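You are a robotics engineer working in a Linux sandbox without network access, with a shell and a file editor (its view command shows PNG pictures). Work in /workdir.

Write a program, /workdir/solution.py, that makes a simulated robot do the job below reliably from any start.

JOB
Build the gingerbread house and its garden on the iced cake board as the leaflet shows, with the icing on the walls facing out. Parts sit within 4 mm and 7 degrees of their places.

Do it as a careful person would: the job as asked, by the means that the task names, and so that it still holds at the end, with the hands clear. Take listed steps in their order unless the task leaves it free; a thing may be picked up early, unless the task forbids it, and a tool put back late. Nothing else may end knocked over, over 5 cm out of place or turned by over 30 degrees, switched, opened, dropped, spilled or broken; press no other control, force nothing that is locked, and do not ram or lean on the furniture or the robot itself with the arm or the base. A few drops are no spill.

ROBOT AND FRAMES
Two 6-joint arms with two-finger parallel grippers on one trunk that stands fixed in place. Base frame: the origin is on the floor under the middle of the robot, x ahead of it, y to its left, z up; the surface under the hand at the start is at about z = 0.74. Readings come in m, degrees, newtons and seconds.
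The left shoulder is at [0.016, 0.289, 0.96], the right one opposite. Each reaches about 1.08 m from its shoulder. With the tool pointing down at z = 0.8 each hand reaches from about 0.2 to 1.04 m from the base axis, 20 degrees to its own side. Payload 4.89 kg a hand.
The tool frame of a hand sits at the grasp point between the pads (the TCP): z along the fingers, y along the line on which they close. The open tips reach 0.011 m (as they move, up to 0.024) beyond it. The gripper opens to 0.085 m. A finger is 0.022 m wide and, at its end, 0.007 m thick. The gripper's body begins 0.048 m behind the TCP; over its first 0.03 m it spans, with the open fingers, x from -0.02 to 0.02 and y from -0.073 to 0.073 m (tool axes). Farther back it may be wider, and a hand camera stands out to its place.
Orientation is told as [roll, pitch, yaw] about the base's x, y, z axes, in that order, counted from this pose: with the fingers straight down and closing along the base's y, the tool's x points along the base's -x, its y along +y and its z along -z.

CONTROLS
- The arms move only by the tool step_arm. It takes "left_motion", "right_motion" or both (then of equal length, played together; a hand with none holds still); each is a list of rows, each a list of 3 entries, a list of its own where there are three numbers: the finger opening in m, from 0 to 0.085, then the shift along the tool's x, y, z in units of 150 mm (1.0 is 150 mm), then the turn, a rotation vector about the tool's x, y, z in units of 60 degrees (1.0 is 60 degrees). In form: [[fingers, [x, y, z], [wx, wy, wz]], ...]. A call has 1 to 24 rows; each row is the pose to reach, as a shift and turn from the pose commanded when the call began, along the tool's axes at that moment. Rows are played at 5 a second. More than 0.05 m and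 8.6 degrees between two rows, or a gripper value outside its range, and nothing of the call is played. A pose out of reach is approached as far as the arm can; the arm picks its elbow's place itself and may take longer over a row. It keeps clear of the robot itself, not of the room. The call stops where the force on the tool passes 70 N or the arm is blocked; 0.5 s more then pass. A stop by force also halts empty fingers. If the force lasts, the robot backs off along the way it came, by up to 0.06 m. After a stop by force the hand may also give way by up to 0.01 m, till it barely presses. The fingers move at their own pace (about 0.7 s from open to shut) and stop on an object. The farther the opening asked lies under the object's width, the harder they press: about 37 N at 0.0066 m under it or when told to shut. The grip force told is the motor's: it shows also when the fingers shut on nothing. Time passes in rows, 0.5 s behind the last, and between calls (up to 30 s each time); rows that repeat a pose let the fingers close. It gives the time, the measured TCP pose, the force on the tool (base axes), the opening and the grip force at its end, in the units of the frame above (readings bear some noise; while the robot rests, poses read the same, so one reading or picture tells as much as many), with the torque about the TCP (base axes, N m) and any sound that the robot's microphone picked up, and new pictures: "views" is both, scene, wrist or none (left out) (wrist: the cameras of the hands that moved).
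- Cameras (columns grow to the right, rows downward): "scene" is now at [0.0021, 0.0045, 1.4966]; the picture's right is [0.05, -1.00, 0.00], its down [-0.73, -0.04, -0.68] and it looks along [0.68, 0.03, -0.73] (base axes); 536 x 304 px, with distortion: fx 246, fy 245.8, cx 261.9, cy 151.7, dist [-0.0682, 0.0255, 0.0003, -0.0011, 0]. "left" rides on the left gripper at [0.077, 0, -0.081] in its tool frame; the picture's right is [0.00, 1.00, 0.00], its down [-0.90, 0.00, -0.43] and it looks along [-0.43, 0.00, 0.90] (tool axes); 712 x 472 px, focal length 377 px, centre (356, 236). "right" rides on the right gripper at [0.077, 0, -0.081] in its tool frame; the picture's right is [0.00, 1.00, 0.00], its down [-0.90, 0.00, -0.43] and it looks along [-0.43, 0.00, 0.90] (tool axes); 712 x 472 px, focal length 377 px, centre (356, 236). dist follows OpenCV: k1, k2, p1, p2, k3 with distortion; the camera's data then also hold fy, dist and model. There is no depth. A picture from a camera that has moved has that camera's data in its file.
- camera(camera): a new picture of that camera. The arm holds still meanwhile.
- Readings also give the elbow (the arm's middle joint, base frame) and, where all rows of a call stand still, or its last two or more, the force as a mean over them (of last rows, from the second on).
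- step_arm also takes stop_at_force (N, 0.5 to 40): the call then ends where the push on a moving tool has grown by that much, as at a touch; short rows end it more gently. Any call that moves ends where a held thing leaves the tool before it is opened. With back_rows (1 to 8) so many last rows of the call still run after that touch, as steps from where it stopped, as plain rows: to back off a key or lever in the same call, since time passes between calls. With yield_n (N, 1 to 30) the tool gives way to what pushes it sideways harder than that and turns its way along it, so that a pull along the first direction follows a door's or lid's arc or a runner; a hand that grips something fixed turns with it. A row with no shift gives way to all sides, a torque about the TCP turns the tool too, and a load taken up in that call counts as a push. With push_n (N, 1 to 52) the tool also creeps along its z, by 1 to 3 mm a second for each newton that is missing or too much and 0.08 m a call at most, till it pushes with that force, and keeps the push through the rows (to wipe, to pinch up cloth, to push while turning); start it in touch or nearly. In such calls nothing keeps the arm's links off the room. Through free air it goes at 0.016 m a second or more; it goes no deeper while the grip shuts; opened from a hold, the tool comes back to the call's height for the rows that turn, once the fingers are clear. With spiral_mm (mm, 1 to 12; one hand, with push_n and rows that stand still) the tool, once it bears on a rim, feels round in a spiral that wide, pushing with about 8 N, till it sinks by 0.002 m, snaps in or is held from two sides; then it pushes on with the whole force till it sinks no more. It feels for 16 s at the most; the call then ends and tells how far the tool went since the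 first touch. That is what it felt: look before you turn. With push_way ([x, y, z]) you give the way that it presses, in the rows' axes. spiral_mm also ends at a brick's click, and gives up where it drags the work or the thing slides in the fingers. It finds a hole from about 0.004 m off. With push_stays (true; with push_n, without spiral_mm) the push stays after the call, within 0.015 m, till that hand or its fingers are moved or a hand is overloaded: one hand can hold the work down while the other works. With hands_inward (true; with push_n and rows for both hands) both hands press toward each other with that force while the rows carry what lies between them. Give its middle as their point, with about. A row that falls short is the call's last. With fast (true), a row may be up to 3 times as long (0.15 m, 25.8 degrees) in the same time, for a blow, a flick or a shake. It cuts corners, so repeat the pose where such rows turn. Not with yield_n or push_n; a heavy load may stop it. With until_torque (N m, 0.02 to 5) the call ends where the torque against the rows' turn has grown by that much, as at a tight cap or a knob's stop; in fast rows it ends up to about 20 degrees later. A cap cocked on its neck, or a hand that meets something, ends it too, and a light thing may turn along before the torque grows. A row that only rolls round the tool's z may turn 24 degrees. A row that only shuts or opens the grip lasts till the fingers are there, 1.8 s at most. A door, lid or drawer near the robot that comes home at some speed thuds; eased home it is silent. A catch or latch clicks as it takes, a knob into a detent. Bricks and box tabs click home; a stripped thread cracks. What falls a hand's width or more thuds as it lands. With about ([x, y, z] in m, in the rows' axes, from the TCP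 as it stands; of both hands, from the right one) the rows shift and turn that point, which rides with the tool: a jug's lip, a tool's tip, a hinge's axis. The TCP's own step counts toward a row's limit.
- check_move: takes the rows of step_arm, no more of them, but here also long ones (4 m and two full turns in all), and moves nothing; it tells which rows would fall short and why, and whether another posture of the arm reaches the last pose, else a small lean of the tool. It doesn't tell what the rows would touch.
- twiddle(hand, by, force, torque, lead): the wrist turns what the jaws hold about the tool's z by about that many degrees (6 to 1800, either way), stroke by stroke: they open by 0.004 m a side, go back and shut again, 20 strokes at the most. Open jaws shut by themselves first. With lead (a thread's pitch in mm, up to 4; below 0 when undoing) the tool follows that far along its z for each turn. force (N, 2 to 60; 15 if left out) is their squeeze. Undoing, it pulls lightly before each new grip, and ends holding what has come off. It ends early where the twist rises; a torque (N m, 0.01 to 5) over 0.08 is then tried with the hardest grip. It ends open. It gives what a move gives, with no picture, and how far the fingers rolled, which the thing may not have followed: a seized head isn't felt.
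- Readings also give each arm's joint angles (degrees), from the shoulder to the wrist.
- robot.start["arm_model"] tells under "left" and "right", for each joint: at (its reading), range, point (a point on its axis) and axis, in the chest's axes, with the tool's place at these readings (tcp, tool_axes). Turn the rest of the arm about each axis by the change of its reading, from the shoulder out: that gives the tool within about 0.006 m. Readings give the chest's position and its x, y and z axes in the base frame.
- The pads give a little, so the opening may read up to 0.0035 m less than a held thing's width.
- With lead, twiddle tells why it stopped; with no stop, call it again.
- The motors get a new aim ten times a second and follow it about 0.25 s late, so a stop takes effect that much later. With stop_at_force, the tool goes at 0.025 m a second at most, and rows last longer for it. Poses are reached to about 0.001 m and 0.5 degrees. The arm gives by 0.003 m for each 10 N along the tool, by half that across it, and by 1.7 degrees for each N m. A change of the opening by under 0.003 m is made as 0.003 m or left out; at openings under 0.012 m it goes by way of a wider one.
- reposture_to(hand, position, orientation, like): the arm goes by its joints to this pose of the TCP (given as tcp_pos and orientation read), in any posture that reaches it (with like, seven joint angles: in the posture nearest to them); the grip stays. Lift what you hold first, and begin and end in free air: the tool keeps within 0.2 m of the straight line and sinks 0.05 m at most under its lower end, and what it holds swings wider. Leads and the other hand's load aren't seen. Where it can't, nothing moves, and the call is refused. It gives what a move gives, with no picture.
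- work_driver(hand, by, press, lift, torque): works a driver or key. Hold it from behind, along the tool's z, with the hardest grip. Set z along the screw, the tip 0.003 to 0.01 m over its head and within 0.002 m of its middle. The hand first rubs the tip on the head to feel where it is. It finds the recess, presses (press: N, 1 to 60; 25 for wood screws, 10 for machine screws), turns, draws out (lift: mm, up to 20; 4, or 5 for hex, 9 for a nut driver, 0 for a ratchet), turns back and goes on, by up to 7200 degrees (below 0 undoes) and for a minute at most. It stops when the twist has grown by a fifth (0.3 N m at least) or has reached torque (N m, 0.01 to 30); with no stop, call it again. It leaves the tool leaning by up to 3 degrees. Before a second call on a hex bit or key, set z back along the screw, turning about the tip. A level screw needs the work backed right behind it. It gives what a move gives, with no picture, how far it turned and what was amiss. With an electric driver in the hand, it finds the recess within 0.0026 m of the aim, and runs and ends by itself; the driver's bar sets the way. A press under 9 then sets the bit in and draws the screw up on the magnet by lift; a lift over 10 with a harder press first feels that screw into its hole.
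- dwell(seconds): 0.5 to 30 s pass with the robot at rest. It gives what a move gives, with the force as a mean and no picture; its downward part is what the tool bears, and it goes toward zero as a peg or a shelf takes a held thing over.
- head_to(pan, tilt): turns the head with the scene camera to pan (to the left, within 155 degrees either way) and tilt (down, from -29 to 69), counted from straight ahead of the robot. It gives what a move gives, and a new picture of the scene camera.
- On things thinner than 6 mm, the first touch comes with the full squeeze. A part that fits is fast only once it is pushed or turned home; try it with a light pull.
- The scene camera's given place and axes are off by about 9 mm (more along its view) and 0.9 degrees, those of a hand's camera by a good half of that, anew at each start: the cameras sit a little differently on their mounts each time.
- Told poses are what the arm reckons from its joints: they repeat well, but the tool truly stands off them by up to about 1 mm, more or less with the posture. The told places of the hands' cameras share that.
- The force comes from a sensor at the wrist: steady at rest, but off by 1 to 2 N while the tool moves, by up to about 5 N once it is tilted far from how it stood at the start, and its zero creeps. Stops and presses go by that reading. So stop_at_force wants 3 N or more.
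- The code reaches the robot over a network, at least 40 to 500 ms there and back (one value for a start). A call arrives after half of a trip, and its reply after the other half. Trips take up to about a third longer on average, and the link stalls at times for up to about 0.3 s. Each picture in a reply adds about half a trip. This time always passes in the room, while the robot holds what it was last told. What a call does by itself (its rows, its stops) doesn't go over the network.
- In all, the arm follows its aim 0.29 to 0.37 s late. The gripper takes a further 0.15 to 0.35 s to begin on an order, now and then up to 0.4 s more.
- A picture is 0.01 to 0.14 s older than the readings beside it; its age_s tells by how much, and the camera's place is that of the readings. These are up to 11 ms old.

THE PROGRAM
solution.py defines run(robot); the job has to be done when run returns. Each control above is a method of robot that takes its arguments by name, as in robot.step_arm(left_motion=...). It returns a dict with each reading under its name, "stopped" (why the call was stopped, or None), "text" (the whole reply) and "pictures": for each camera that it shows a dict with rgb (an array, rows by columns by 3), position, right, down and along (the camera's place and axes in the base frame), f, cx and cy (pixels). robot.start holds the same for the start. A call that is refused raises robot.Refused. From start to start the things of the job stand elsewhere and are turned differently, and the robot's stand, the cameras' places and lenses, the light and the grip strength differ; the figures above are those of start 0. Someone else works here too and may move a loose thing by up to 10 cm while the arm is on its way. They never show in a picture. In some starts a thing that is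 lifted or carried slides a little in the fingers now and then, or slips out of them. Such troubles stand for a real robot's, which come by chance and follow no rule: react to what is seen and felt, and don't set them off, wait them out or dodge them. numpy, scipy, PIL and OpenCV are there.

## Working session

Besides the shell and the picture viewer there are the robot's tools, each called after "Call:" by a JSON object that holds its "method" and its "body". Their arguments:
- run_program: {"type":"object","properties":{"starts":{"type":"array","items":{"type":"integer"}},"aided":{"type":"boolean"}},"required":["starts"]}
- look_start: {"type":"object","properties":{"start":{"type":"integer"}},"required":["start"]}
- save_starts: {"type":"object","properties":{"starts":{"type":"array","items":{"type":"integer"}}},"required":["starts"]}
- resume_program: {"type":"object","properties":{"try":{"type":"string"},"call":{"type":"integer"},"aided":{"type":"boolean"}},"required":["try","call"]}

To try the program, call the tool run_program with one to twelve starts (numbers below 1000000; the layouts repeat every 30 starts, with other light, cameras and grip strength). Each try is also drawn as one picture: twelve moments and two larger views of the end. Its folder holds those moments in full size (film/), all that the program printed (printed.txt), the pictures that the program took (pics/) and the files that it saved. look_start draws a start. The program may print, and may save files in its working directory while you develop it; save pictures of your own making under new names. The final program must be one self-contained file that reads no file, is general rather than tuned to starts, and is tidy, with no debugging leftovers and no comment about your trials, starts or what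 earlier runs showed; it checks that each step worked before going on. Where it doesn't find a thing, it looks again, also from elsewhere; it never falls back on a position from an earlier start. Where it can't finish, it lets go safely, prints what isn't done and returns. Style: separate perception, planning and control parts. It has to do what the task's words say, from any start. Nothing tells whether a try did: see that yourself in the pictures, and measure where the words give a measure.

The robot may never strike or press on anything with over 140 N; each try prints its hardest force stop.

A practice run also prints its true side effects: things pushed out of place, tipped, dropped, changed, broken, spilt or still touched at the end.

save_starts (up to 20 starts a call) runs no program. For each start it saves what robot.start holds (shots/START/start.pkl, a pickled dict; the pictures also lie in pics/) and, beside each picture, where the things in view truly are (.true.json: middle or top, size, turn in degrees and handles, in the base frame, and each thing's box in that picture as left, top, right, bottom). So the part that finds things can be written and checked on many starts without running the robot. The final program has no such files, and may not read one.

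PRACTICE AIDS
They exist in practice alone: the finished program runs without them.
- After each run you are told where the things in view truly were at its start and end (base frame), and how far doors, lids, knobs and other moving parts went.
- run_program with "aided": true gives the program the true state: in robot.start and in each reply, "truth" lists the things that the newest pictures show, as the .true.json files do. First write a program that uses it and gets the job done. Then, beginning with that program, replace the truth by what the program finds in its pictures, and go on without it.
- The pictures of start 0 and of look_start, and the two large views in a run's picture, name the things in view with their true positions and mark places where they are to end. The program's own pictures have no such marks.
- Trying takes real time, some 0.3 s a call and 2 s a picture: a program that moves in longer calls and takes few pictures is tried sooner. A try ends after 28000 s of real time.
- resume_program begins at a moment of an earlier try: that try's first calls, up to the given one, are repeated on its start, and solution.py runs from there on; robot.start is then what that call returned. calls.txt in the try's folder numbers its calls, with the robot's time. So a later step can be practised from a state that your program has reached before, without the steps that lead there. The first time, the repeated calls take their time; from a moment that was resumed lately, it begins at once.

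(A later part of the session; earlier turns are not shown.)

Call:
{"method": "run_program", "body": {"starts": [180,181,184,207,161,162,164,165,166,167,168,169]}}

```text
start 180: the program ran to its end; ended at 984 s after 438 calls; force stops 0; side effects: none; picture: runs/028_start180/film.png
truly, at the start (base frame, m): iced cake board middle [0.659, 0.026, 0.752], turned -173.0 degrees; side wall middle [0.634, 0.385, 0.781], turned -93.0 degrees; side wall middle [0.684, 0.382, 0.781], turned -93.0 degrees; door gable middle [0.744, 0.379, 0.799], turned -93.0 degrees; window gable middle [0.804, 0.376, 0.799], turned -93.0 degrees; roof panel middle [0.561, 0.388, 0.761], turned -93.0 degrees; roof panel middle [0.59, -0.28, 0.761], turned -90.0 degrees; chocolate ridge bar middle [0.652, 0.259, 0.763], turned -93.0 degrees; gumdrop middle [0.695, -0.33, 0.777], turned -90.0 degrees; gumdrop middle [0.695, -0.18, 0.777], turned -90.0 degrees; gumdrop middle [0.695, -0.28, 0.777], turned -90.0 degrees; wafer chimney middle [0.695, -0.23, 0.785], turned -90.0 degrees; swirl lollipop middle [0.696, -0.38, 0.794], turned -90.0 degrees; low tree half middle [0.76, -0.195, 0.78], turned -90.0 degrees; tall tree half middle [0.81, -0.195, 0.789], turned -90.0 degrees; low tree half middle [0.76, -0.28, 0.78], turned -90.0 degrees
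truly, at the end (base frame, m): iced cake board middle [0.659, 0.026, 0.752], turned -173.0 degrees; side wall middle [0.707, 0.003, 0.779], turned 97.0 degrees; side wall middle [0.618, -0.007, 0.779], turned -83.0 degrees; door gable middle [0.657, 0.043, 0.797], turned -174.0 degrees; window gable middle [0.667, -0.047, 0.797], turned -173.0 degrees; roof panel middle [0.713, 0.003, 0.825], turned 97.0 degrees; roof panel middle [0.611, -0.008, 0.825], turned -83.0 degrees; chocolate ridge bar middle [0.662, -0.002, 0.846], turned -173.0 degrees; gumdrop middle [0.656, 0.045, 0.863], turned -53.0 degrees; gumdrop middle [0.66, 0.014, 0.863], turned -54.0 degrees; gumdrop middle [0.664, -0.018, 0.863], turned -53.0 degrees; wafer chimney middle [0.669, -0.05, 0.871], turned -84.0 degrees; swirl lollipop middle [0.532, 0.082, 0.789], turned 6.0 degrees; low tree half middle [0.773, 0.012, 0.778], turned -173.0 degrees; tall tree half middle [0.774, 0.012, 0.787], turned -83.0 degrees; low tree half middle [0.551, -0.014, 0.778], turned 6.0 degrees
                                                                                                                                                                                                                                                                                                                                                                                                                                                     
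                                                                                                                                                                                                                                                                                                                                                                                                                                                                                                                    
                                                                                                                                                                                                                                                                                                                                                                                                                                                                                                                    
                                                                                                                                                                                                                                                                                                                                                                                                                                                                                                                    
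                                                                                                                                                                                                                                                                                                                                                                                                                                                                                                                    
18 of 18 parts are built in.
[438 984s c112] END built 18

start 181: the program ran to its end; ended at 1387 s after 592 calls; force stops 0; side effects: none; picture: runs/028_start181/film.png
truly, at the start (base frame, m): iced cake board middle [0.711, 0.103, 0.752], turned -2.0 degrees; side wall middle [0.678, 0.406, 0.781], turned -90.0 degrees; side wall middle [0.728, 0.406, 0.781], turned -90.0 degrees; door gable middle [0.788, 0.406, 0.799], turned -90.0 degrees; window gable middle [0.848, 0.406, 0.799], turned -90.0 degrees; roof panel middle [0.605, 0.405, 0.761], turned -90.0 degrees; roof panel middle [0.659, -0.205, 0.761], turned 83.0 degrees; chocolate ridge bar middle [0.788, 0.283, 0.763], turned 110.0 degrees; gumdrop middle [0.745, -0.28, 0.777], turned -90.0 degrees; gumdrop middle [0.745, -0.13, 0.777], turned -90.0 degrees; gumdrop middle [0.745, -0.23, 0.777], turned -90.0 degrees; wafer chimney middle [0.745, -0.18, 0.785], turned -90.0 degrees; swirl lollipop middle [0.746, -0.33, 0.794], turned -90.0 degrees; low tree half middle [0.81, -0.145, 0.78], turned -90.0 degrees; tall tree half middle [0.86, -0.145, 0.789], turned -90.0 degrees; low tree half middle [0.81, -0.23, 0.78], turned -90.0 degrees
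truly, at the end (base frame, m): iced cake board middle [0.711, 0.103, 0.752], turned -2.0 degrees; side wall middle [0.667, 0.133, 0.779], turned -92.0 degrees; side wall middle [0.757, 0.13, 0.779], turned 88.0 degrees; door gable middle [0.711, 0.086, 0.797], turned -2.0 degrees; window gable middle [0.713, 0.177, 0.797], turned 178.0 degrees; roof panel middle [0.661, 0.134, 0.825], turned -92.0 degrees; roof panel middle [0.763, 0.13, 0.825], turned 88.0 degrees; chocolate ridge bar middle [0.712, 0.133, 0.846], turned -1.0 degrees; gumdrop middle [0.71, 0.084, 0.863], turned -62.0 degrees; gumdrop middle [0.712, 0.117, 0.863], turned -62.0 degrees; gumdrop middle [0.713, 0.148, 0.863], turned -62.0 degrees; wafer chimney middle [0.715, 0.18, 0.871], turned -62.0 degrees; swirl lollipop middle [0.833, 0.029, 0.789], turned -1.0 degrees; low tree half middle [0.823, 0.129, 0.778], turned -2.0 degrees; tall tree half middle [0.823, 0.128, 0.787], turned -91.0 degrees; low tree half middle [0.599, 0.134, 0.778], turned -2.0 degrees
truly, parts that move: brown carton right bottom flap turns from 90 (shut) to 0 (open) degrees: -0 at the start, -0 to -0 on the way, -0 at the end; brown carton back bottom flap turns from 90 (shut) to 0 (open) degrees: 0 at the start, 0 to 0 on the way, 0 at the end; brown carton left bottom flap turns from 90 (shut) to 0 (open) degrees: 0 at the start, 0 to 0 on the way, 0 at the end; brown carton front bottom flap turns from 90 (shut) to 0 (open) degrees: 0 at the start, 0 to 0 on the way, 0 at the end
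                                                                              
                                                                                                                                                                                                                                                                                                                                                                                                                                                                                                                    
                                                                                                                                                                                                                                                                                                                                                                                                                                                                                                                    
                                                                                                                                                                                                                                                                                                                                                                                                                                                                                                                    
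                                                                                                                                                                                                                                                                                                                                                                                                                                                                                                                    
Trouble: the roof panel isn't where it was.
Trouble: the left arm has no free way.
Trouble: the left arm has no free way.
Trouble: the left arm has no free way.
Trouble: the left arm has no free way.
Trouble: the left arm has no free way.
Trouble: the right arm has no free way.
Trouble: the right arm has no free way.
Trouble: the left arm has no free way.
18 of 18 parts are built in.
[592 1387s c228] END built 18

start 184: the program ran to its end; ended at 809 s after 422 calls; force stops 0; side effects: none; picture: runs/028_start184/film.png
truly, at the start (base frame, m): iced cake board middle [0.694, 0.028, 0.752], turned 0.0 degrees; side wall middle [0.633, 0.382, 0.781], turned -90.0 degrees; side wall middle [0.683, 0.382, 0.781], turned -90.0 degrees; door gable middle [0.743, 0.381, 0.799], turned -90.0 degrees; window gable middle [0.803, 0.381, 0.799], turned -90.0 degrees; roof panel middle [0.554, 0.48, 0.761], turned 77.0 degrees; roof panel middle [0.59, -0.28, 0.761], turned -90.0 degrees; chocolate ridge bar middle [0.699, 0.271, 0.763], turned -91.0 degrees; gumdrop middle [0.695, -0.33, 0.777], turned -90.0 degrees; gumdrop middle [0.695, -0.18, 0.777], turned -90.0 degrees; gumdrop middle [0.695, -0.28, 0.777], turned -90.0 degrees; wafer chimney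 middle [0.695, -0.23, 0.785], turned -90.0 degrees; swirl lollipop middle [0.696, -0.38, 0.794], turned -90.0 degrees; low tree half middle [0.76, -0.195, 0.78], turned -90.0 degrees; tall tree half middle [0.81, -0.195, 0.789], turned -90.0 degrees; low tree half middle [0.76, -0.28, 0.78], turned -90.0 degrees
truly, at the end (base frame, m): iced cake board middle [0.694, 0.028, 0.752], turned 0.0 degrees; side wall middle [0.649, 0.055, 0.779], turned -90.0 degrees; side wall middle [0.739, 0.056, 0.779], turned 90.0 degrees; door gable middle [0.695, 0.011, 0.797], turned 1.0 degrees; window gable middle [0.695, 0.101, 0.797], turned -179.0 degrees; roof panel middle [0.746, 0.055, 0.825], turned 90.0 degrees; roof panel middle [0.644, 0.055, 0.825], turned -90.0 degrees; chocolate ridge bar middle [0.695, 0.057, 0.846], turned -180.0 degrees; gumdrop middle [0.696, 0.008, 0.863], turned -60.0 degrees; gumdrop middle [0.695, 0.04, 0.863], turned -60.0 degrees; gumdrop middle [0.695, 0.072, 0.863], turned -59.0 degrees; wafer chimney middle [0.694, 0.105, 0.872], turned -59.0 degrees; swirl lollipop middle [0.817, -0.041, 0.789], turned -1.0 degrees; low tree half middle [0.806, 0.056, 0.778], turned 0.0 degrees; tall tree half middle [0.583, 0.056, 0.787], turned -90.0 degrees; low tree half middle [0.583, 0.055, 0.778], turned 0.0 degrees
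                                                                                                                                                                                                                                                                                                                                                                                                                                                     
                                                                                                                                                                                                                                                                                                                                                                                                                                                                                                                    
                                                                                                                                                                                                                                                                                                                                                                                                                                                                                                                    
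                                                                                                                                                                                                                                                                                                                                                                                                                                                                                                                    
                                                                                                                                                                                                                                                                                                                                                                                                                                                                                                                    
18 of 18 parts are built in.
[422 809s c108] END built 18

start 207: the program ran to its end; ended at 814 s after 423 calls; force stops 0; side effects: none; picture: runs/028_start207/film.png
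truly, at the start (base frame, m): iced cake board middle [0.663, 0.046, 0.752], turned 176.0 degrees; side wall middle [0.64, 0.428, 0.781], turned -76.0 degrees; side wall middle [0.689, 0.441, 0.781], turned -76.0 degrees; door gable middle [0.747, 0.456, 0.799], turned -76.0 degrees; window gable middle [0.805, 0.471, 0.799], turned -76.0 degrees; roof panel middle [0.552, 0.395, 0.761], turned 90.0 degrees; roof panel middle [0.593, -0.189, 0.761], turned -111.0 degrees; chocolate ridge bar middle [0.696, 0.314, 0.763], turned -76.0 degrees; gumdrop middle [0.695, -0.28, 0.777], turned -90.0 degrees; gumdrop middle [0.695, -0.13, 0.777], turned -90.0 degrees; gumdrop middle [0.695, -0.23, 0.777], turned -90.0 degrees; wafer chimney middle [0.695, -0.18, 0.785], turned -90.0 degrees; swirl lollipop middle [0.696, -0.33, 0.794], turned -90.0 degrees; low tree half middle [0.76, -0.145, 0.78], turned -90.0 degrees; tall tree half middle [0.81, -0.145, 0.789], turned -90.0 degrees; low tree half middle [0.76, -0.23, 0.78], turned -90.0 degrees
truly, at the end (base frame, m): iced cake board middle [0.663, 0.046, 0.752], turned 176.0 degrees; side wall middle [0.705, 0.015, 0.779], turned 86.0 degrees; side wall middle [0.615, 0.021, 0.779], turned -94.0 degrees; door gable middle [0.663, 0.063, 0.797], turned 176.0 degrees; window gable middle [0.657, -0.027, 0.797], turned 176.0 degrees; roof panel middle [0.609, 0.022, 0.825], turned -94.0 degrees; roof panel middle [0.711, 0.015, 0.825], turned 86.0 degrees; chocolate ridge bar middle [0.66, 0.018, 0.846], turned 177.0 degrees; gumdrop middle [0.663, 0.066, 0.863], turned -64.0 degrees; gumdrop middle [0.661, 0.034, 0.863], turned -64.0 degrees; gumdrop middle [0.659, 0.002, 0.863], turned -63.0 degrees; wafer chimney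 middle [0.659, -0.03, 0.871], turned -64.0 degrees; swirl lollipop middle [0.546, 0.121, 0.789], turned -3.0 degrees; low tree half middle [0.548, 0.025, 0.778], turned -3.0 degrees; tall tree half middle [0.773, 0.011, 0.787], turned -94.0 degrees; low tree half middle [0.773, 0.011, 0.778], turned -3.0 degrees
                                                                                                                                                                                                                                                                                                                                                                                                                                                     
                                                                                                                                                                                                                                                                                                                                                                                                                                                                                                                    
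                                                                                                                                                                                                                                                                                                                                                                                                                                                                                                                    
                                                                                                                                                                                                                                                                                                                                                                                                                                                                                                                    
                                                                                                                                                                                                                                                                                                                                                                                                                                                                                                                    
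18 of 18 parts are built in.
[423 814s c109] END built 18

start 161: the program ran to its end; ended at 823 s after 415 calls; force stops 0; side effects: none; picture: runs/028_start161/film.png
truly, at the start (base frame, m): iced cake board middle [0.722, 0.083, 0.752], turned -170.0 degrees; side wall middle [0.69, 0.425, 0.781], turned -90.0 degrees; side wall middle [0.74, 0.425, 0.781], turned -90.0 degrees; door gable middle [0.8, 0.425, 0.799], turned -90.0 degrees; window gable middle [0.86, 0.425, 0.799], turned -90.0 degrees; roof panel middle [0.586, 0.485, 0.761], turned -177.0 degrees; roof panel middle [0.64, -0.23, 0.761], turned -90.0 degrees; chocolate ridge bar middle [0.677, 0.305, 0.763], turned -83.0 degrees; gumdrop middle [0.745, -0.28, 0.777], turned -90.0 degrees; gumdrop middle [0.745, -0.13, 0.777], turned -90.0 degrees; gumdrop middle [0.745, -0.23, 0.777], turned -90.0 degrees; wafer chimney middle [0.745, -0.18, 0.785], turned -90.0 degrees; swirl lollipop middle [0.746, -0.33, 0.794], turned -90.0 degrees; low tree half middle [0.81, -0.145, 0.78], turned -90.0 degrees; tall tree half middle [0.86, -0.145, 0.789], turned -90.0 degrees; low tree half middle [0.81, -0.23, 0.78], turned -90.0 degrees
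truly, at the end (base frame, m): iced cake board middle [0.722, 0.083, 0.752], turned -170.0 degrees; side wall middle [0.771, 0.064, 0.779], turned 100.0 degrees; side wall middle [0.683, 0.048, 0.779], turned -80.0 degrees; door gable middle [0.719, 0.1, 0.797], turned -170.0 degrees; window gable middle [0.735, 0.011, 0.797], turned -170.0 degrees; roof panel middle [0.777, 0.066, 0.825], turned 100.0 degrees; roof panel middle [0.677, 0.047, 0.825], turned -80.0 degrees; chocolate ridge bar middle [0.727, 0.056, 0.846], turned -169.0 degrees; gumdrop middle [0.718, 0.103, 0.863], turned -49.0 degrees; gumdrop middle [0.724, 0.072, 0.863], turned -50.0 degrees; gumdrop middle [0.73, 0.04, 0.863], turned -50.0 degrees; wafer chimney middle [0.735, 0.009, 0.871], turned -79.0 degrees; swirl lollipop middle [0.59, 0.128, 0.789], turned 9.0 degrees; low tree half middle [0.837, 0.075, 0.778], turned 10.0 degrees; tall tree half middle [0.837, 0.075, 0.787], turned -81.0 degrees; low tree half middle [0.618, 0.036, 0.778], turned 9.0 degrees
                                                                                                                                                                                                                                                                                                                                                                                                                                                     
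                                                                                                                                                                                                                                                                                                                                                                                                                                                                                                                    
                                                                                                                                                                                                                                                                                                                                                                                                                                                                                                                    
                                                                                                                                                                                                                                                                                                                                                                                                                                                                                                                    
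                                                                                                                                                                                                                                                                                                                                                                                                                                                                                                                    
18 of 18 parts are built in.
[415 823s c107] END built 18

start 162: the program ran to its end; ended at 807 s after 426 calls; force stops 0; side effects: none; picture: runs/028_start162/film.png
truly, at the start (base frame, m): iced cake board middle [0.709, -0.027, 0.752], turned -91.0 degrees; side wall middle [0.64, 0.325, 0.781], turned -90.0 degrees; side wall middle [0.69, 0.325, 0.781], turned -90.0 degrees; door gable middle [0.75, 0.325, 0.799], turned -90.0 degrees; window gable middle [0.81, 0.325, 0.799], turned -90.0 degrees; roof panel middle [0.567, 0.325, 0.761], turned -90.0 degrees; roof panel middle [0.59, -0.33, 0.761], turned -90.0 degrees; chocolate ridge bar middle [0.665, 0.2, 0.763], turned -90.0 degrees; gumdrop middle [0.695, -0.38, 0.777], turned -90.0 degrees; gumdrop middle [0.695, -0.23, 0.777], turned -90.0 degrees; gumdrop middle [0.695, -0.33, 0.777], turned -90.0 degrees; wafer chimney middle [0.695, -0.28, 0.785], turned -90.0 degrees; swirl lollipop middle [0.696, -0.43, 0.794], turned -90.0 degrees; low tree half middle [0.76, -0.245, 0.78], turned -90.0 degrees; tall tree half middle [0.81, -0.245, 0.789], turned -90.0 degrees; low tree half middle [0.76, -0.33, 0.78], turned -90.0 degrees
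truly, at the end (base frame, m): iced cake board middle [0.709, -0.027, 0.752], turned -91.0 degrees; side wall middle [0.736, -0.072, 0.779], turned -1.0 degrees; door gable middle [0.691, -0.026, 0.797], turned -91.0 degrees; window gable middle [0.782, -0.028, 0.797], turned -91.0 degrees; roof panel middle [0.737, 0.025, 0.825], turned 179.0 degrees; roof panel middle [0.736, -0.078, 0.825], turned -1.0 degrees; chocolate ridge bar middle [0.737, -0.027, 0.846], turned -91.0 degrees; gumdrop middle [0.689, -0.027, 0.863], turned -31.0 degrees; gumdrop middle [0.721, -0.027, 0.863], turned -61.0 degrees; gumdrop middle [0.753, -0.028, 0.863], turned -61.0 degrees; wafer chimney middle [0.786, -0.029, 0.872], turned -61.0 degrees; swirl lollipop middle [0.637, -0.145, 0.789], turned -90.0 degrees; low tree half middle [0.737, 0.085, 0.778], turned -91.0 degrees; tall tree half middle [0.738, 0.086, 0.787], turned -1.0 degrees; low tree half middle [0.735, -0.138, 0.778], turned -91.0 degrees; tall tree half middle [0.735, -0.138, 0.787], turned -1.0 degrees
                                                                                                                                                                                                                                                                                                                                                                                                                                                     
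                                                                                                                                                                                                                                                                                                                                                                                                                                                                                                                    
                                                                                                                                                                                                                                                                                                                                                                                                                                                                                                                    
                                                                                                                                                                                                                                                                                                                                                                                                                                                                                                                    
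                                                                                                                                                                                                                                                                                                                                                                                                                                                                                                                    
18 of 18 parts are built in.
[426 807s c103] END built 18

start 164: the program ran to its end; ended at 979 s after 450 calls; force stops 0; side effects: none; picture: runs/028_start164/film.png
truly, at the start (base frame, m): iced cake board middle [0.624, 0.058, 0.752], turned 177.0 degrees; side wall middle [0.571, 0.433, 0.781], turned -89.0 degrees; side wall middle [0.621, 0.434, 0.781], turned -89.0 degrees; door gable middle [0.681, 0.434, 0.799], turned -89.0 degrees; window gable middle [0.741, 0.435, 0.799], turned -89.0 degrees; roof panel middle [0.462, 0.42, 0.761], turned -78.0 degrees; roof panel middle [0.545, -0.214, 0.761], turned 1.0 degrees; chocolate ridge bar middle [0.597, 0.309, 0.763], turned -89.0 degrees; gumdrop middle [0.645, -0.28, 0.777], turned -90.0 degrees; gumdrop middle [0.645, -0.13, 0.777], turned -90.0 degrees; gumdrop middle [0.645, -0.23, 0.777], turned -90.0 degrees; wafer chimney middle [0.645, -0.18, 0.785], turned -90.0 degrees; swirl lollipop middle [0.646, -0.33, 0.794], turned -90.0 degrees; low tree half middle [0.71, -0.145, 0.78], turned -90.0 degrees; tall tree half middle [0.76, -0.145, 0.789], turned -90.0 degrees; low tree half middle [0.71, -0.23, 0.78], turned -90.0 degrees
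truly, at the end (base frame, m): iced cake board middle [0.624, 0.058, 0.752], turned 177.0 degrees; side wall middle [0.667, 0.028, 0.779], turned 87.0 degrees; side wall middle [0.577, 0.033, 0.779], turned -93.0 degrees; door gable middle [0.624, 0.075, 0.797], turned 177.0 degrees; window gable middle [0.619, -0.014, 0.797], turned 177.0 degrees; roof panel middle [0.57, 0.033, 0.825], turned -93.0 degrees; roof panel middle [0.673, 0.028, 0.825], turned 87.0 degrees; chocolate ridge bar middle [0.621, 0.03, 0.846], turned 177.0 degrees; gumdrop middle [0.623, 0.078, 0.863], turned -63.0 degrees; gumdrop middle [0.622, 0.046, 0.863], turned -63.0 degrees; gumdrop middle [0.62, 0.014, 0.863], turned -63.0 degrees; wafer chimney middle [0.618, -0.018, 0.871], turned -63.0 degrees; swirl lollipop middle [0.507, 0.133, 0.789], turned -3.0 degrees; low tree half middle [0.734, 0.024, 0.778], turned -2.0 degrees; tall tree half middle [0.735, 0.025, 0.787], turned -92.0 degrees; low tree half middle [0.51, 0.036, 0.778], turned -3.0 degrees
                                                                                                                                                                                                                                                                                                                                                                                                          
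                                                                                                                                                                                                                                                                                                                                                                                                                                                                                                                    
                                                                                                                                                                                                                                                                                                                                                                                                                                                                                                                    
                                                                                                                                                                                                                                                                                                                                                                                                                                                                                                                    
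                                                                                                                                                                                                                                                                                                                                                                                                                                                                                                                    
Trouble: the ridge bar isn't where it was.
18 of 18 parts are built in.
[450 979s c112] END built 18

start 165: the program ran to its end; ended at 849 s after 440 calls; force stops 0; side effects: none; picture: runs/028_start165/film.png
truly, at the start (base frame, m): iced cake board middle [0.55, -0.024, 0.752], turned -89.0 degrees; side wall middle [0.54, 0.328, 0.781], turned -92.0 degrees; side wall middle [0.59, 0.327, 0.781], turned -92.0 degrees; door gable middle [0.65, 0.325, 0.799], turned -92.0 degrees; window gable middle [0.71, 0.323, 0.799], turned -92.0 degrees; roof panel middle [0.472, 0.424, 0.761], turned 88.0 degrees; roof panel middle [0.507, -0.294, 0.761], turned -105.0 degrees; chocolate ridge bar middle [0.493, 0.192, 0.763], turned 64.0 degrees; gumdrop middle [0.595, -0.38, 0.777], turned -90.0 degrees; gumdrop middle [0.595, -0.23, 0.777], turned -90.0 degrees; gumdrop middle [0.595, -0.33, 0.777], turned -90.0 degrees; wafer chimney middle [0.595, -0.28, 0.785], turned -90.0 degrees; swirl lollipop middle [0.596, -0.43, 0.794], turned -90.0 degrees; low tree half middle [0.66, -0.245, 0.78], turned -90.0 degrees; tall tree half middle [0.71, -0.245, 0.789], turned -90.0 degrees; low tree half middle [0.66, -0.33, 0.78], turned -90.0 degrees
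truly, at the end (base frame, m): iced cake board middle [0.55, -0.024, 0.752], turned -89.0 degrees; side wall middle [0.577, 0.021, 0.779], turned -179.0 degrees; side wall middle [0.579, -0.069, 0.779], turned 1.0 degrees; door gable middle [0.533, -0.024, 0.797], turned -89.0 degrees; window gable middle [0.623, -0.023, 0.797], turned -89.0 degrees; roof panel middle [0.579, -0.075, 0.825], turned 1.0 degrees; roof panel middle [0.577, 0.028, 0.825], turned -179.0 degrees; chocolate ridge bar middle [0.578, -0.024, 0.846], turned 91.0 degrees; gumdrop middle [0.531, -0.025, 0.863], turned -30.0 degrees; gumdrop middle [0.562, -0.025, 0.863], turned -59.0 degrees; gumdrop middle [0.594, -0.024, 0.863], turned -59.0 degrees; wafer chimney middle [0.627, -0.024, 0.871], turned -59.0 degrees; swirl lollipop middle [0.48, -0.148, 0.789], turned -89.0 degrees; low tree half middle [0.576, 0.089, 0.778], turned -89.0 degrees; tall tree half middle [0.576, 0.089, 0.787], turned 1.0 degrees; low tree half middle [0.58, -0.136, 0.778], turned -89.0 degrees
                                                                                                                                                                                                                                                                                                                                                                                                                                                     
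                                                                                                                                                                                                                                                                                                                                                                                                                                                                                                                    
                                                                                                                                                                                                                                                                                                                                                                                                                                                                                                                    
                                                                                                                                                                                                                                                                                                                                                                                                                                                                                                                    
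                                                                                                                                                                                                                                                                                                                                                                                                                                                                                                                    
18 of 18 parts are built in.
[440 849s c105] END built 18

start 166: the program ran to its end; ended at 946 s after 447 calls; force stops 0; side effects: none; picture: runs/028_start166/film.png
truly, at the start (base frame, m): iced cake board middle [0.546, -0.018, 0.752], turned -86.0 degrees; side wall middle [0.47, 0.327, 0.781], turned -88.0 degrees; side wall middle [0.52, 0.329, 0.781], turned -88.0 degrees; door gable middle [0.58, 0.331, 0.799], turned -88.0 degrees; window gable middle [0.64, 0.332, 0.799], turned -88.0 degrees; roof panel middle [0.381, 0.275, 0.761], turned -169.0 degrees; roof panel middle [0.44, -0.33, 0.761], turned -90.0 degrees; chocolate ridge bar middle [0.499, 0.203, 0.763], turned -88.0 degrees; gumdrop middle [0.545, -0.38, 0.777], turned -90.0 degrees; gumdrop middle [0.545, -0.23, 0.777], turned -90.0 degrees; gumdrop middle [0.545, -0.33, 0.777], turned -90.0 degrees; wafer chimney middle [0.545, -0.28, 0.785], turned -90.0 degrees; swirl lollipop middle [0.546, -0.43, 0.794], turned -90.0 degrees; low tree half middle [0.61, -0.245, 0.78], turned -90.0 degrees; tall tree half middle [0.66, -0.245, 0.789], turned -90.0 degrees; low tree half middle [0.61, -0.33, 0.78], turned -90.0 degrees
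truly, at the end (base frame, m): iced cake board middle [0.546, -0.018, 0.752], turned -86.0 degrees; side wall middle [0.571, 0.029, 0.779], turned -176.0 degrees; side wall middle [0.578, -0.061, 0.779], turned 4.0 degrees; door gable middle [0.529, -0.02, 0.797], turned -86.0 degrees; window gable middle [0.619, -0.013, 0.797], turned -86.0 degrees; roof panel middle [0.57, 0.035, 0.825], turned -176.0 degrees; roof panel middle [0.578, -0.068, 0.825], turned 4.0 degrees; chocolate ridge bar middle [0.573, -0.017, 0.846], turned -86.0 degrees; gumdrop middle [0.526, -0.021, 0.863], turned -26.0 degrees; gumdrop middle [0.558, -0.019, 0.863], turned -56.0 degrees; gumdrop middle [0.589, -0.017, 0.863], turned -56.0 degrees; wafer chimney middle [0.622, -0.012, 0.871], turned -56.0 degrees; swirl lollipop middle [0.485, -0.142, 0.789], turned -86.0 degrees; low tree half middle [0.566, 0.096, 0.778], turned -86.0 degrees; tall tree half middle [0.565, 0.096, 0.787], turned 4.0 degrees; low tree half middle [0.583, -0.127, 0.778], turned -86.0 degrees
                                                                                                                                                                                                                                                                                                                                                                                                                                                     
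                                                                                                                                                                                                                                                                                                                                                                                                                                                                                                                    
                                                                                                                                                                                                                                                                                                                                                                                                                                                                                                                    
                                                                                                                                                                                                                                                                                                                                                                                                                                                                                                                    
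                                                                                                                                                                                                                                                                                                                                                                                                                                                                                                                    
18 of 18 parts are built in.
[447 946s c110] END built 18

start 167: the program ran to its end; ended at 879 s after 444 calls; force stops 0; side effects: none; picture: runs/028_start167/film.png
truly, at the start (base frame, m): iced cake board middle [0.63, -0.02, 0.752], turned -90.0 degrees; side wall middle [0.583, 0.327, 0.781], turned -94.0 degrees; side wall middle [0.633, 0.323, 0.781], turned -94.0 degrees; door gable middle [0.693, 0.318, 0.799], turned -94.0 degrees; window gable middle [0.752, 0.313, 0.799], turned -94.0 degrees; roof panel middle [0.493, 0.396, 0.761], turned 73.0 degrees; roof panel middle [0.54, -0.33, 0.761], turned -90.0 degrees; chocolate ridge bar middle [0.682, 0.214, 0.763], turned 85.0 degrees; gumdrop middle [0.645, -0.38, 0.777], turned -90.0 degrees; gumdrop middle [0.645, -0.23, 0.777], turned -90.0 degrees; gumdrop middle [0.645, -0.33, 0.777], turned -90.0 degrees; wafer chimney middle [0.645, -0.28, 0.785], turned -90.0 degrees; swirl lollipop middle [0.646, -0.43, 0.794], turned -90.0 degrees; low tree half middle [0.71, -0.245, 0.78], turned -90.0 degrees; tall tree half middle [0.76, -0.245, 0.789], turned -90.0 degrees; low tree half middle [0.71, -0.33, 0.78], turned -90.0 degrees
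truly, at the end (base frame, m): iced cake board middle [0.63, -0.02, 0.752], turned -90.0 degrees; side wall middle [0.657, -0.065, 0.779], turned 0.0 degrees; door gable middle [0.612, -0.02, 0.797], turned -90.0 degrees; window gable middle [0.702, -0.02, 0.797], turned -91.0 degrees; roof panel middle [0.658, 0.031, 0.825], turned 180.0 degrees; roof panel middle [0.657, -0.072, 0.825], turned 0.0 degrees; chocolate ridge bar middle [0.656, -0.021, 0.846], turned 90.0 degrees; gumdrop middle [0.608, -0.021, 0.863], turned -30.0 degrees; gumdrop middle [0.64, -0.021, 0.863], turned -60.0 degrees; gumdrop middle [0.672, -0.021, 0.863], turned -60.0 degrees; wafer chimney middle [0.705, -0.022, 0.871], turned -60.0 degrees; swirl lollipop middle [0.56, -0.143, 0.789], turned -90.0 degrees; low tree half middle [0.658, 0.092, 0.778], turned -90.0 degrees; tall tree half middle [0.658, 0.092, 0.787], turned 0.0 degrees; low tree half middle [0.658, -0.132, 0.778], turned -90.0 degrees; tall tree half middle [0.657, -0.131, 0.787], turned 0.0 degrees
                                                                                                                                                                                                                                                                                                                                                                                                                                                     
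                                                                                                                                                                                                                                                                                                                                                                                                                                                                                                                    
                                                                                                                                                                                                                                                                                                                                                                                                                                                                                                                    
                                                                                                                                                                                                                                                                                                                                                                                                                                                                                                                    
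                                                                                                                                                                                                                                                                                                                                                                                                                                                                                                                    
18 of 18 parts are built in.
[444 878s c107] END built 18

start 168: the program ran to its end; ended at 866 s after 431 calls; force stops 0; side effects: none; picture: runs/028_start168/film.png
truly, at the start (base frame, m): iced cake board middle [0.607, -0.013, 0.752], turned -94.0 degrees; side wall middle [0.52, 0.33, 0.781], turned -90.0 degrees; side wall middle [0.57, 0.329, 0.781], turned -90.0 degrees; door gable middle [0.63, 0.329, 0.799], turned -90.0 degrees; window gable middle [0.69, 0.329, 0.799], turned -90.0 degrees; roof panel middle [0.431, 0.329, 0.761], turned -71.0 degrees; roof panel middle [0.491, -0.395, 0.761], turned -88.0 degrees; chocolate ridge bar middle [0.629, 0.231, 0.763], turned 77.0 degrees; gumdrop middle [0.595, -0.38, 0.777], turned -90.0 degrees; gumdrop middle [0.595, -0.23, 0.777], turned -90.0 degrees; gumdrop middle [0.595, -0.33, 0.777], turned -90.0 degrees; wafer chimney middle [0.595, -0.28, 0.785], turned -90.0 degrees; swirl lollipop middle [0.596, -0.43, 0.794], turned -90.0 degrees; low tree half middle [0.66, -0.245, 0.78], turned -90.0 degrees; tall tree half middle [0.71, -0.245, 0.789], turned -90.0 degrees; low tree half middle [0.66, -0.33, 0.78], turned -90.0 degrees
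truly, at the end (base frame, m): iced cake board middle [0.607, -0.013, 0.752], turned -94.0 degrees; side wall middle [0.638, 0.03, 0.779], turned 176.0 degrees; side wall middle [0.631, -0.06, 0.779], turned -4.0 degrees; door gable middle [0.59, -0.012, 0.797], turned -94.0 degrees; window gable middle [0.679, -0.019, 0.797], turned -94.0 degrees; roof panel middle [0.638, 0.036, 0.825], turned 176.0 degrees; roof panel middle [0.63, -0.066, 0.825], turned -4.0 degrees; chocolate ridge bar middle [0.635, -0.016, 0.846], turned 86.0 degrees; gumdrop middle [0.588, -0.012, 0.863], turned -35.0 degrees; gumdrop middle [0.619, -0.014, 0.863], turned -64.0 degrees; gumdrop middle [0.651, -0.017, 0.863], turned -64.0 degrees; wafer chimney middle [0.683, -0.021, 0.871], turned -65.0 degrees; swirl lollipop middle [0.531, -0.13, 0.789], turned -94.0 degrees; low tree half middle [0.642, 0.096, 0.778], turned -93.0 degrees; tall tree half middle [0.642, 0.097, 0.787], turned -4.0 degrees; low tree half middle [0.627, -0.127, 0.778], turned -94.0 degrees
                                                                                                                                                                                                                                                                                                                                                                                                                                                     
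                                                                                                                                                                                                                                                                                                                                                                                                                                                                                                                    
                                                                                                                                                                                                                                                                                                                                                                                                                                                                                                                    
                                                                                                                                                                                                                                                                                                                                                                                                                                                                                                                    
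                                                                                                                                                                                                                                                                                                                                                                                                                                                                                                                    
18 of 18 parts are built in.
[431 866s c106] END built 18

start 169: the program ran to its end; ended at 825 s after 420 calls; force stops 0; side effects: none; picture: runs/028_start169/film.png
truly, at the start (base frame, m): iced cake board middle [0.573, -0.057, 0.752], turned 176.0 degrees; side wall middle [0.574, 0.276, 0.781], turned -89.0 degrees; side wall middle [0.624, 0.277, 0.781], turned -89.0 degrees; door gable middle [0.684, 0.279, 0.799], turned -89.0 degrees; window gable middle [0.744, 0.28, 0.799], turned -89.0 degrees; roof panel middle [0.502, 0.29, 0.761], turned 82.0 degrees; roof panel middle [0.54, -0.38, 0.761], turned -90.0 degrees; chocolate ridge bar middle [0.657, 0.138, 0.763], turned -93.0 degrees; gumdrop middle [0.645, -0.43, 0.777], turned -90.0 degrees; gumdrop middle [0.645, -0.28, 0.777], turned -90.0 degrees; gumdrop middle [0.645, -0.38, 0.777], turned -90.0 degrees; wafer chimney middle [0.645, -0.33, 0.785], turned -90.0 degrees; swirl lollipop middle [0.646, -0.48, 0.794], turned -90.0 degrees; low tree half middle [0.71, -0.295, 0.78], turned -90.0 degrees; tall tree half middle [0.76, -0.295, 0.789], turned -90.0 degrees; low tree half middle [0.71, -0.38, 0.78], turned -90.0 degrees
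truly, at the end (base frame, m): iced cake board middle [0.573, -0.057, 0.752], turned 176.0 degrees; side wall middle [0.616, -0.087, 0.779], turned 87.0 degrees; side wall middle [0.526, -0.082, 0.779], turned -94.0 degrees; door gable middle [0.574, -0.04, 0.797], turned 177.0 degrees; window gable middle [0.568, -0.13, 0.797], turned 177.0 degrees; roof panel middle [0.52, -0.082, 0.825], turned -93.0 degrees; roof panel middle [0.622, -0.087, 0.825], turned 87.0 degrees; chocolate ridge bar middle [0.571, -0.085, 0.846], turned 177.0 degrees; gumdrop middle [0.573, -0.038, 0.863], turned -64.0 degrees; gumdrop middle [0.571, -0.069, 0.863], turned -64.0 degrees; gumdrop middle [0.569, -0.101, 0.863], turned -63.0 degrees; wafer chimney middle [0.567, -0.134, 0.871], turned -64.0 degrees; swirl lollipop middle [0.455, 0.022, 0.789], turned -4.0 degrees; low tree half middle [0.683, -0.091, 0.778], turned -4.0 degrees; tall tree half middle [0.682, -0.091, 0.787], turned -93.0 degrees; low tree half middle [0.459, -0.078, 0.778], turned -4.0 degrees
                                                                                                                                                                                                                                                                                                                                                                                                                                                     
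                                                                                                                                                                                                                                                                                                                                                                                                                                                                                                                    
                                                                                                                                                                                                                                                                                                                                                                                                                                                                                                                    
                                                                                                                                                                                                                                                                                                                                                                                                                                                                                                                    
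                                                                                                                                                                                                                                                                                                                                                                                                                                                                                                                    
18 of 18 parts are built in.
[420 824s c106] END built 18
```

```bash
cd /workdir; grep -v '^@@' runs/028_start181/printed.txt | grep -E 'PLAN|Trouble|inspect|search|Follow|view less' | cut -c1-200
```

```text
[20 58s c16] search 4 side w:0.95 side w:0.97 door g:0.95 window:1.25 roof p:0.97 ridge :0.89
[20 58s c17] search 4 low tr:0.63 low tr:0.61 fence:0.79 tall t:0.72 tall t:0.69 fence:0.80 yellow:0.60 chimne:0.69 green :0.76 red gu:0.69 lollip:0.88 roof p:0.93
[20 58s c19] PLAN 0 side wall left lean 0 at [-0.  0. 67.] rolls -101 -78 cost 3.9
[45 118s c21] PLAN 1 side wall left lean 0 at [ 0. -0. 67.] rolls 80 -79 cost 6.8
[66 163s c23] PLAN 2 window gable left lean 0 at [ 0. -0. 94.] rolls 81 8 cost 4.6
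[92 217s c26] PLAN 3 door gable left lean 0 at [-0.  0. 94.] rolls -100 15 cost 4.8
[113 261s c28] PLAN 4 ridge bar left lean 0 at [-0.  0. 31.] rolls 20 -79 cost 4.9
[134 303s c31] PLAN 5 roof panel left lean 0 at [ 0. -0. 32.] rolls 77 102 cost 4.8
[162 361s c36] PLAN 6 roof panel left lean 14 at [ 1.9  2.8 33.9] rolls -3 -27 cost 16.3
Trouble: the roof panel isn't where it was.
[177 399s c39] search 4 low tr:0.58 low tr:0.57 fence:0.84 tall t:0.69 tall t:0.69 fence:0.84 yellow:0.59 chimne:0.66 green :0.74 red gu:0.70 lollip:0.89 roof p:0.92
[177 399s c39] PLAN 6 roof panel left lean 14 at [ 0.7  3.3 33.9] rolls 24 -3 cost 18.1
Trouble: the left arm has no free way.
[190 424s c41] search 4 low tr:0.54 low tr:0.56 fence:0.80 tall t:0.72 tall t:0.69 fence:0.85 yellow:0.54 chimne:0.67 green :0.75 red gu:0.68 lollip:0.87 roof p:0.91
[190 424s c42] PLAN 6 roof panel left lean 27 at [ 6.2  1.2 34.4] rolls -48 -76 cost 18.7
Trouble: the left arm has no free way.
[219 502s c61] search 4 low tr:0.45 low tr:0.50 fence:0.80 tall t:0.57 tall t:0.73 fence:0.71 yellow:0.61 chimne:0.56 green :0.71 red gu:0.57 lollip:0.78 roof p:0.72
[219 502s c61] PLAN 6 roof panel left lean 27 at [ 5.3  3.5 34.4] rolls -23 -50 cost 19.2
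Trouble: the left arm has no free way.
[229 538s c76] search 4 low tr:0.52 low tr:0.49 fence:0.77 tall t:0.43 tall t:0.67 fence:0.79 yellow:0.15 chimne:0.62 green :0.70 red gu:0.65 lollip:0.84 roof p:0.84
[229 538s c77] PLAN 6 roof panel left lean 27 at [ 6.2  1.2 34.4] rolls 132 104 cost 19.4
Trouble: the left arm has no free way.
[261 619s c95] search 4 low tr:0.54 low tr:0.53 fence:0.81 tall t:0.59 tall t:0.64 fence:0.78 yellow:0.53 chimne:0.53 green :0.69 red gu:0.59 lollip:0.80 roof p:0.78
[261 619s c96] PLAN 6 roof panel left lean 27 at [ 3.5  5.3 34.4] rolls 0 -26 cost 20.2
Trouble: the left arm has no free way.
[265 625s c97] PLAN 7 chimney right lean 14 at [ 1.9 -2.8 45.9] rolls 27 29 cost 7.0
Trouble: the right arm has no free way.
[273 657s c113] search 2 low tr:0.62 low tr:0.61 fence:0.76 tall t:0.63 tall t:0.64 fence:0.75 yellow:0.57 green :0.75 red gu:0.69 lollip:0.81 roof p:0.88 chimne:0.69
[273 657s c114] PLAN 7 chimney right lean 14 at [ 0.7 -3.3 45.9] rolls 3 6 cost 7.0
Trouble: the right arm has no free way.
[280 690s c133] search 2 low tr:0.58 low tr:0.58 fence:0.72 tall t:0.60 tall t:0.58 fence:0.79 yellow:0.47 green :0.74 red gu:0.69 lollip:0.72 roof p:0.76 chimne:0.68
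[280 690s c135] PLAN 7 chimney right lean 14 at [ 2.8 -1.9 45.9] rolls 51 53 cost 7.1
[303 743s c140] PLAN 8 green gumdrop right lean 0 at [ 0.  -0.  26.5] rolls 52 53 cost 8.4
[326 788s c147] PLAN 9 yellow gumdrop right lean 0 at [ 0.  -0.  26.5] rolls 44 54 cost 8.0
[349 833s c152] PLAN 10 red gumdrop right lean 0 at [ 0.  -0.  26.5] rolls 56 56 cost 7.9
[370 873s c157] PLAN 11 low tree half right lean 0 at [-0.  0. 66.] rolls -94 -37 cost 8.8
[393 919s c161] PLAN 12 low tree half right lean 14 at [-3.4  0.  61.9] rolls 74 150 cost 10.7
[414 962s c165] PLAN 13 tall tree half right lean 0 at [ 0. -0. 86.] rolls 86 53 cost 8.6
[433 1007s c170] PLAN 14 tall tree half right lean 27 at [ 6.4 -0.  88.4] rolls 88 66 cost 13.9
[453 1050s c175] PLAN 15 fence right lean 0 at [-0. -0. 31.] rolls 3 62 cost 5.6
[473 1090s c179] PLAN 16 fence right lean 0 at [-0. -0. 31.] rolls 2 66 cost 5.8
[495 1135s c184] PLAN 17 lollipop right lean 0 at [-0.  -0.  80.3] rolls 4 67 cost 6.3
[530 1220s c194] inspect 8 side w:0.9/0.4/0.89 side w:0.3/0.3/0.95 window:0.5/0.2/0.95 door g:0.4/0.6/0.93 ridge :1.5/0.6/0.71 roof p:1.8/0.3/0.99 chimne:2.3/2.0/0.92 green :1.6/0.5/0.89 yellow:1.6/1.
[530 1220s c195] PLAN 6 roof panel left lean 14 at [ 1.9  2.8 33.9] rolls 0 -27 cost 17.4
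Trouble: the left arm has no free way.
[555 1290s c213] search 3 roof p:0.69
[555 1290s c213] PLAN 6 roof panel left lean 14 at [ 0.7  3.3 33.9] rolls 23 -3 cost 18.0
[590 1376s c228] inspect 8 side w:0.6/0.5/0.88 side w:0.3/0.8/0.94 window:0.7/0.3/0.94 door g:1.2/1.9/0.89 ridge :1.5/0.4/0.71 roof p:1.8/0.3/0.99 chimne:2.3/2.6/0.91 green :1.5/0.5/0.88 yellow:1.6/1.
Trouble: the roof panel isn't where it was.
Trouble: the left arm has no free way.
Trouble: the left arm has no free way.
Trouble: the left arm has no free way.
Trouble: the left arm has no free way.
Trouble: the left arm has no free way.
Trouble: the right arm has no free way.
Trouble: the right arm has no free way.
Trouble: the left arm has no free way.
```

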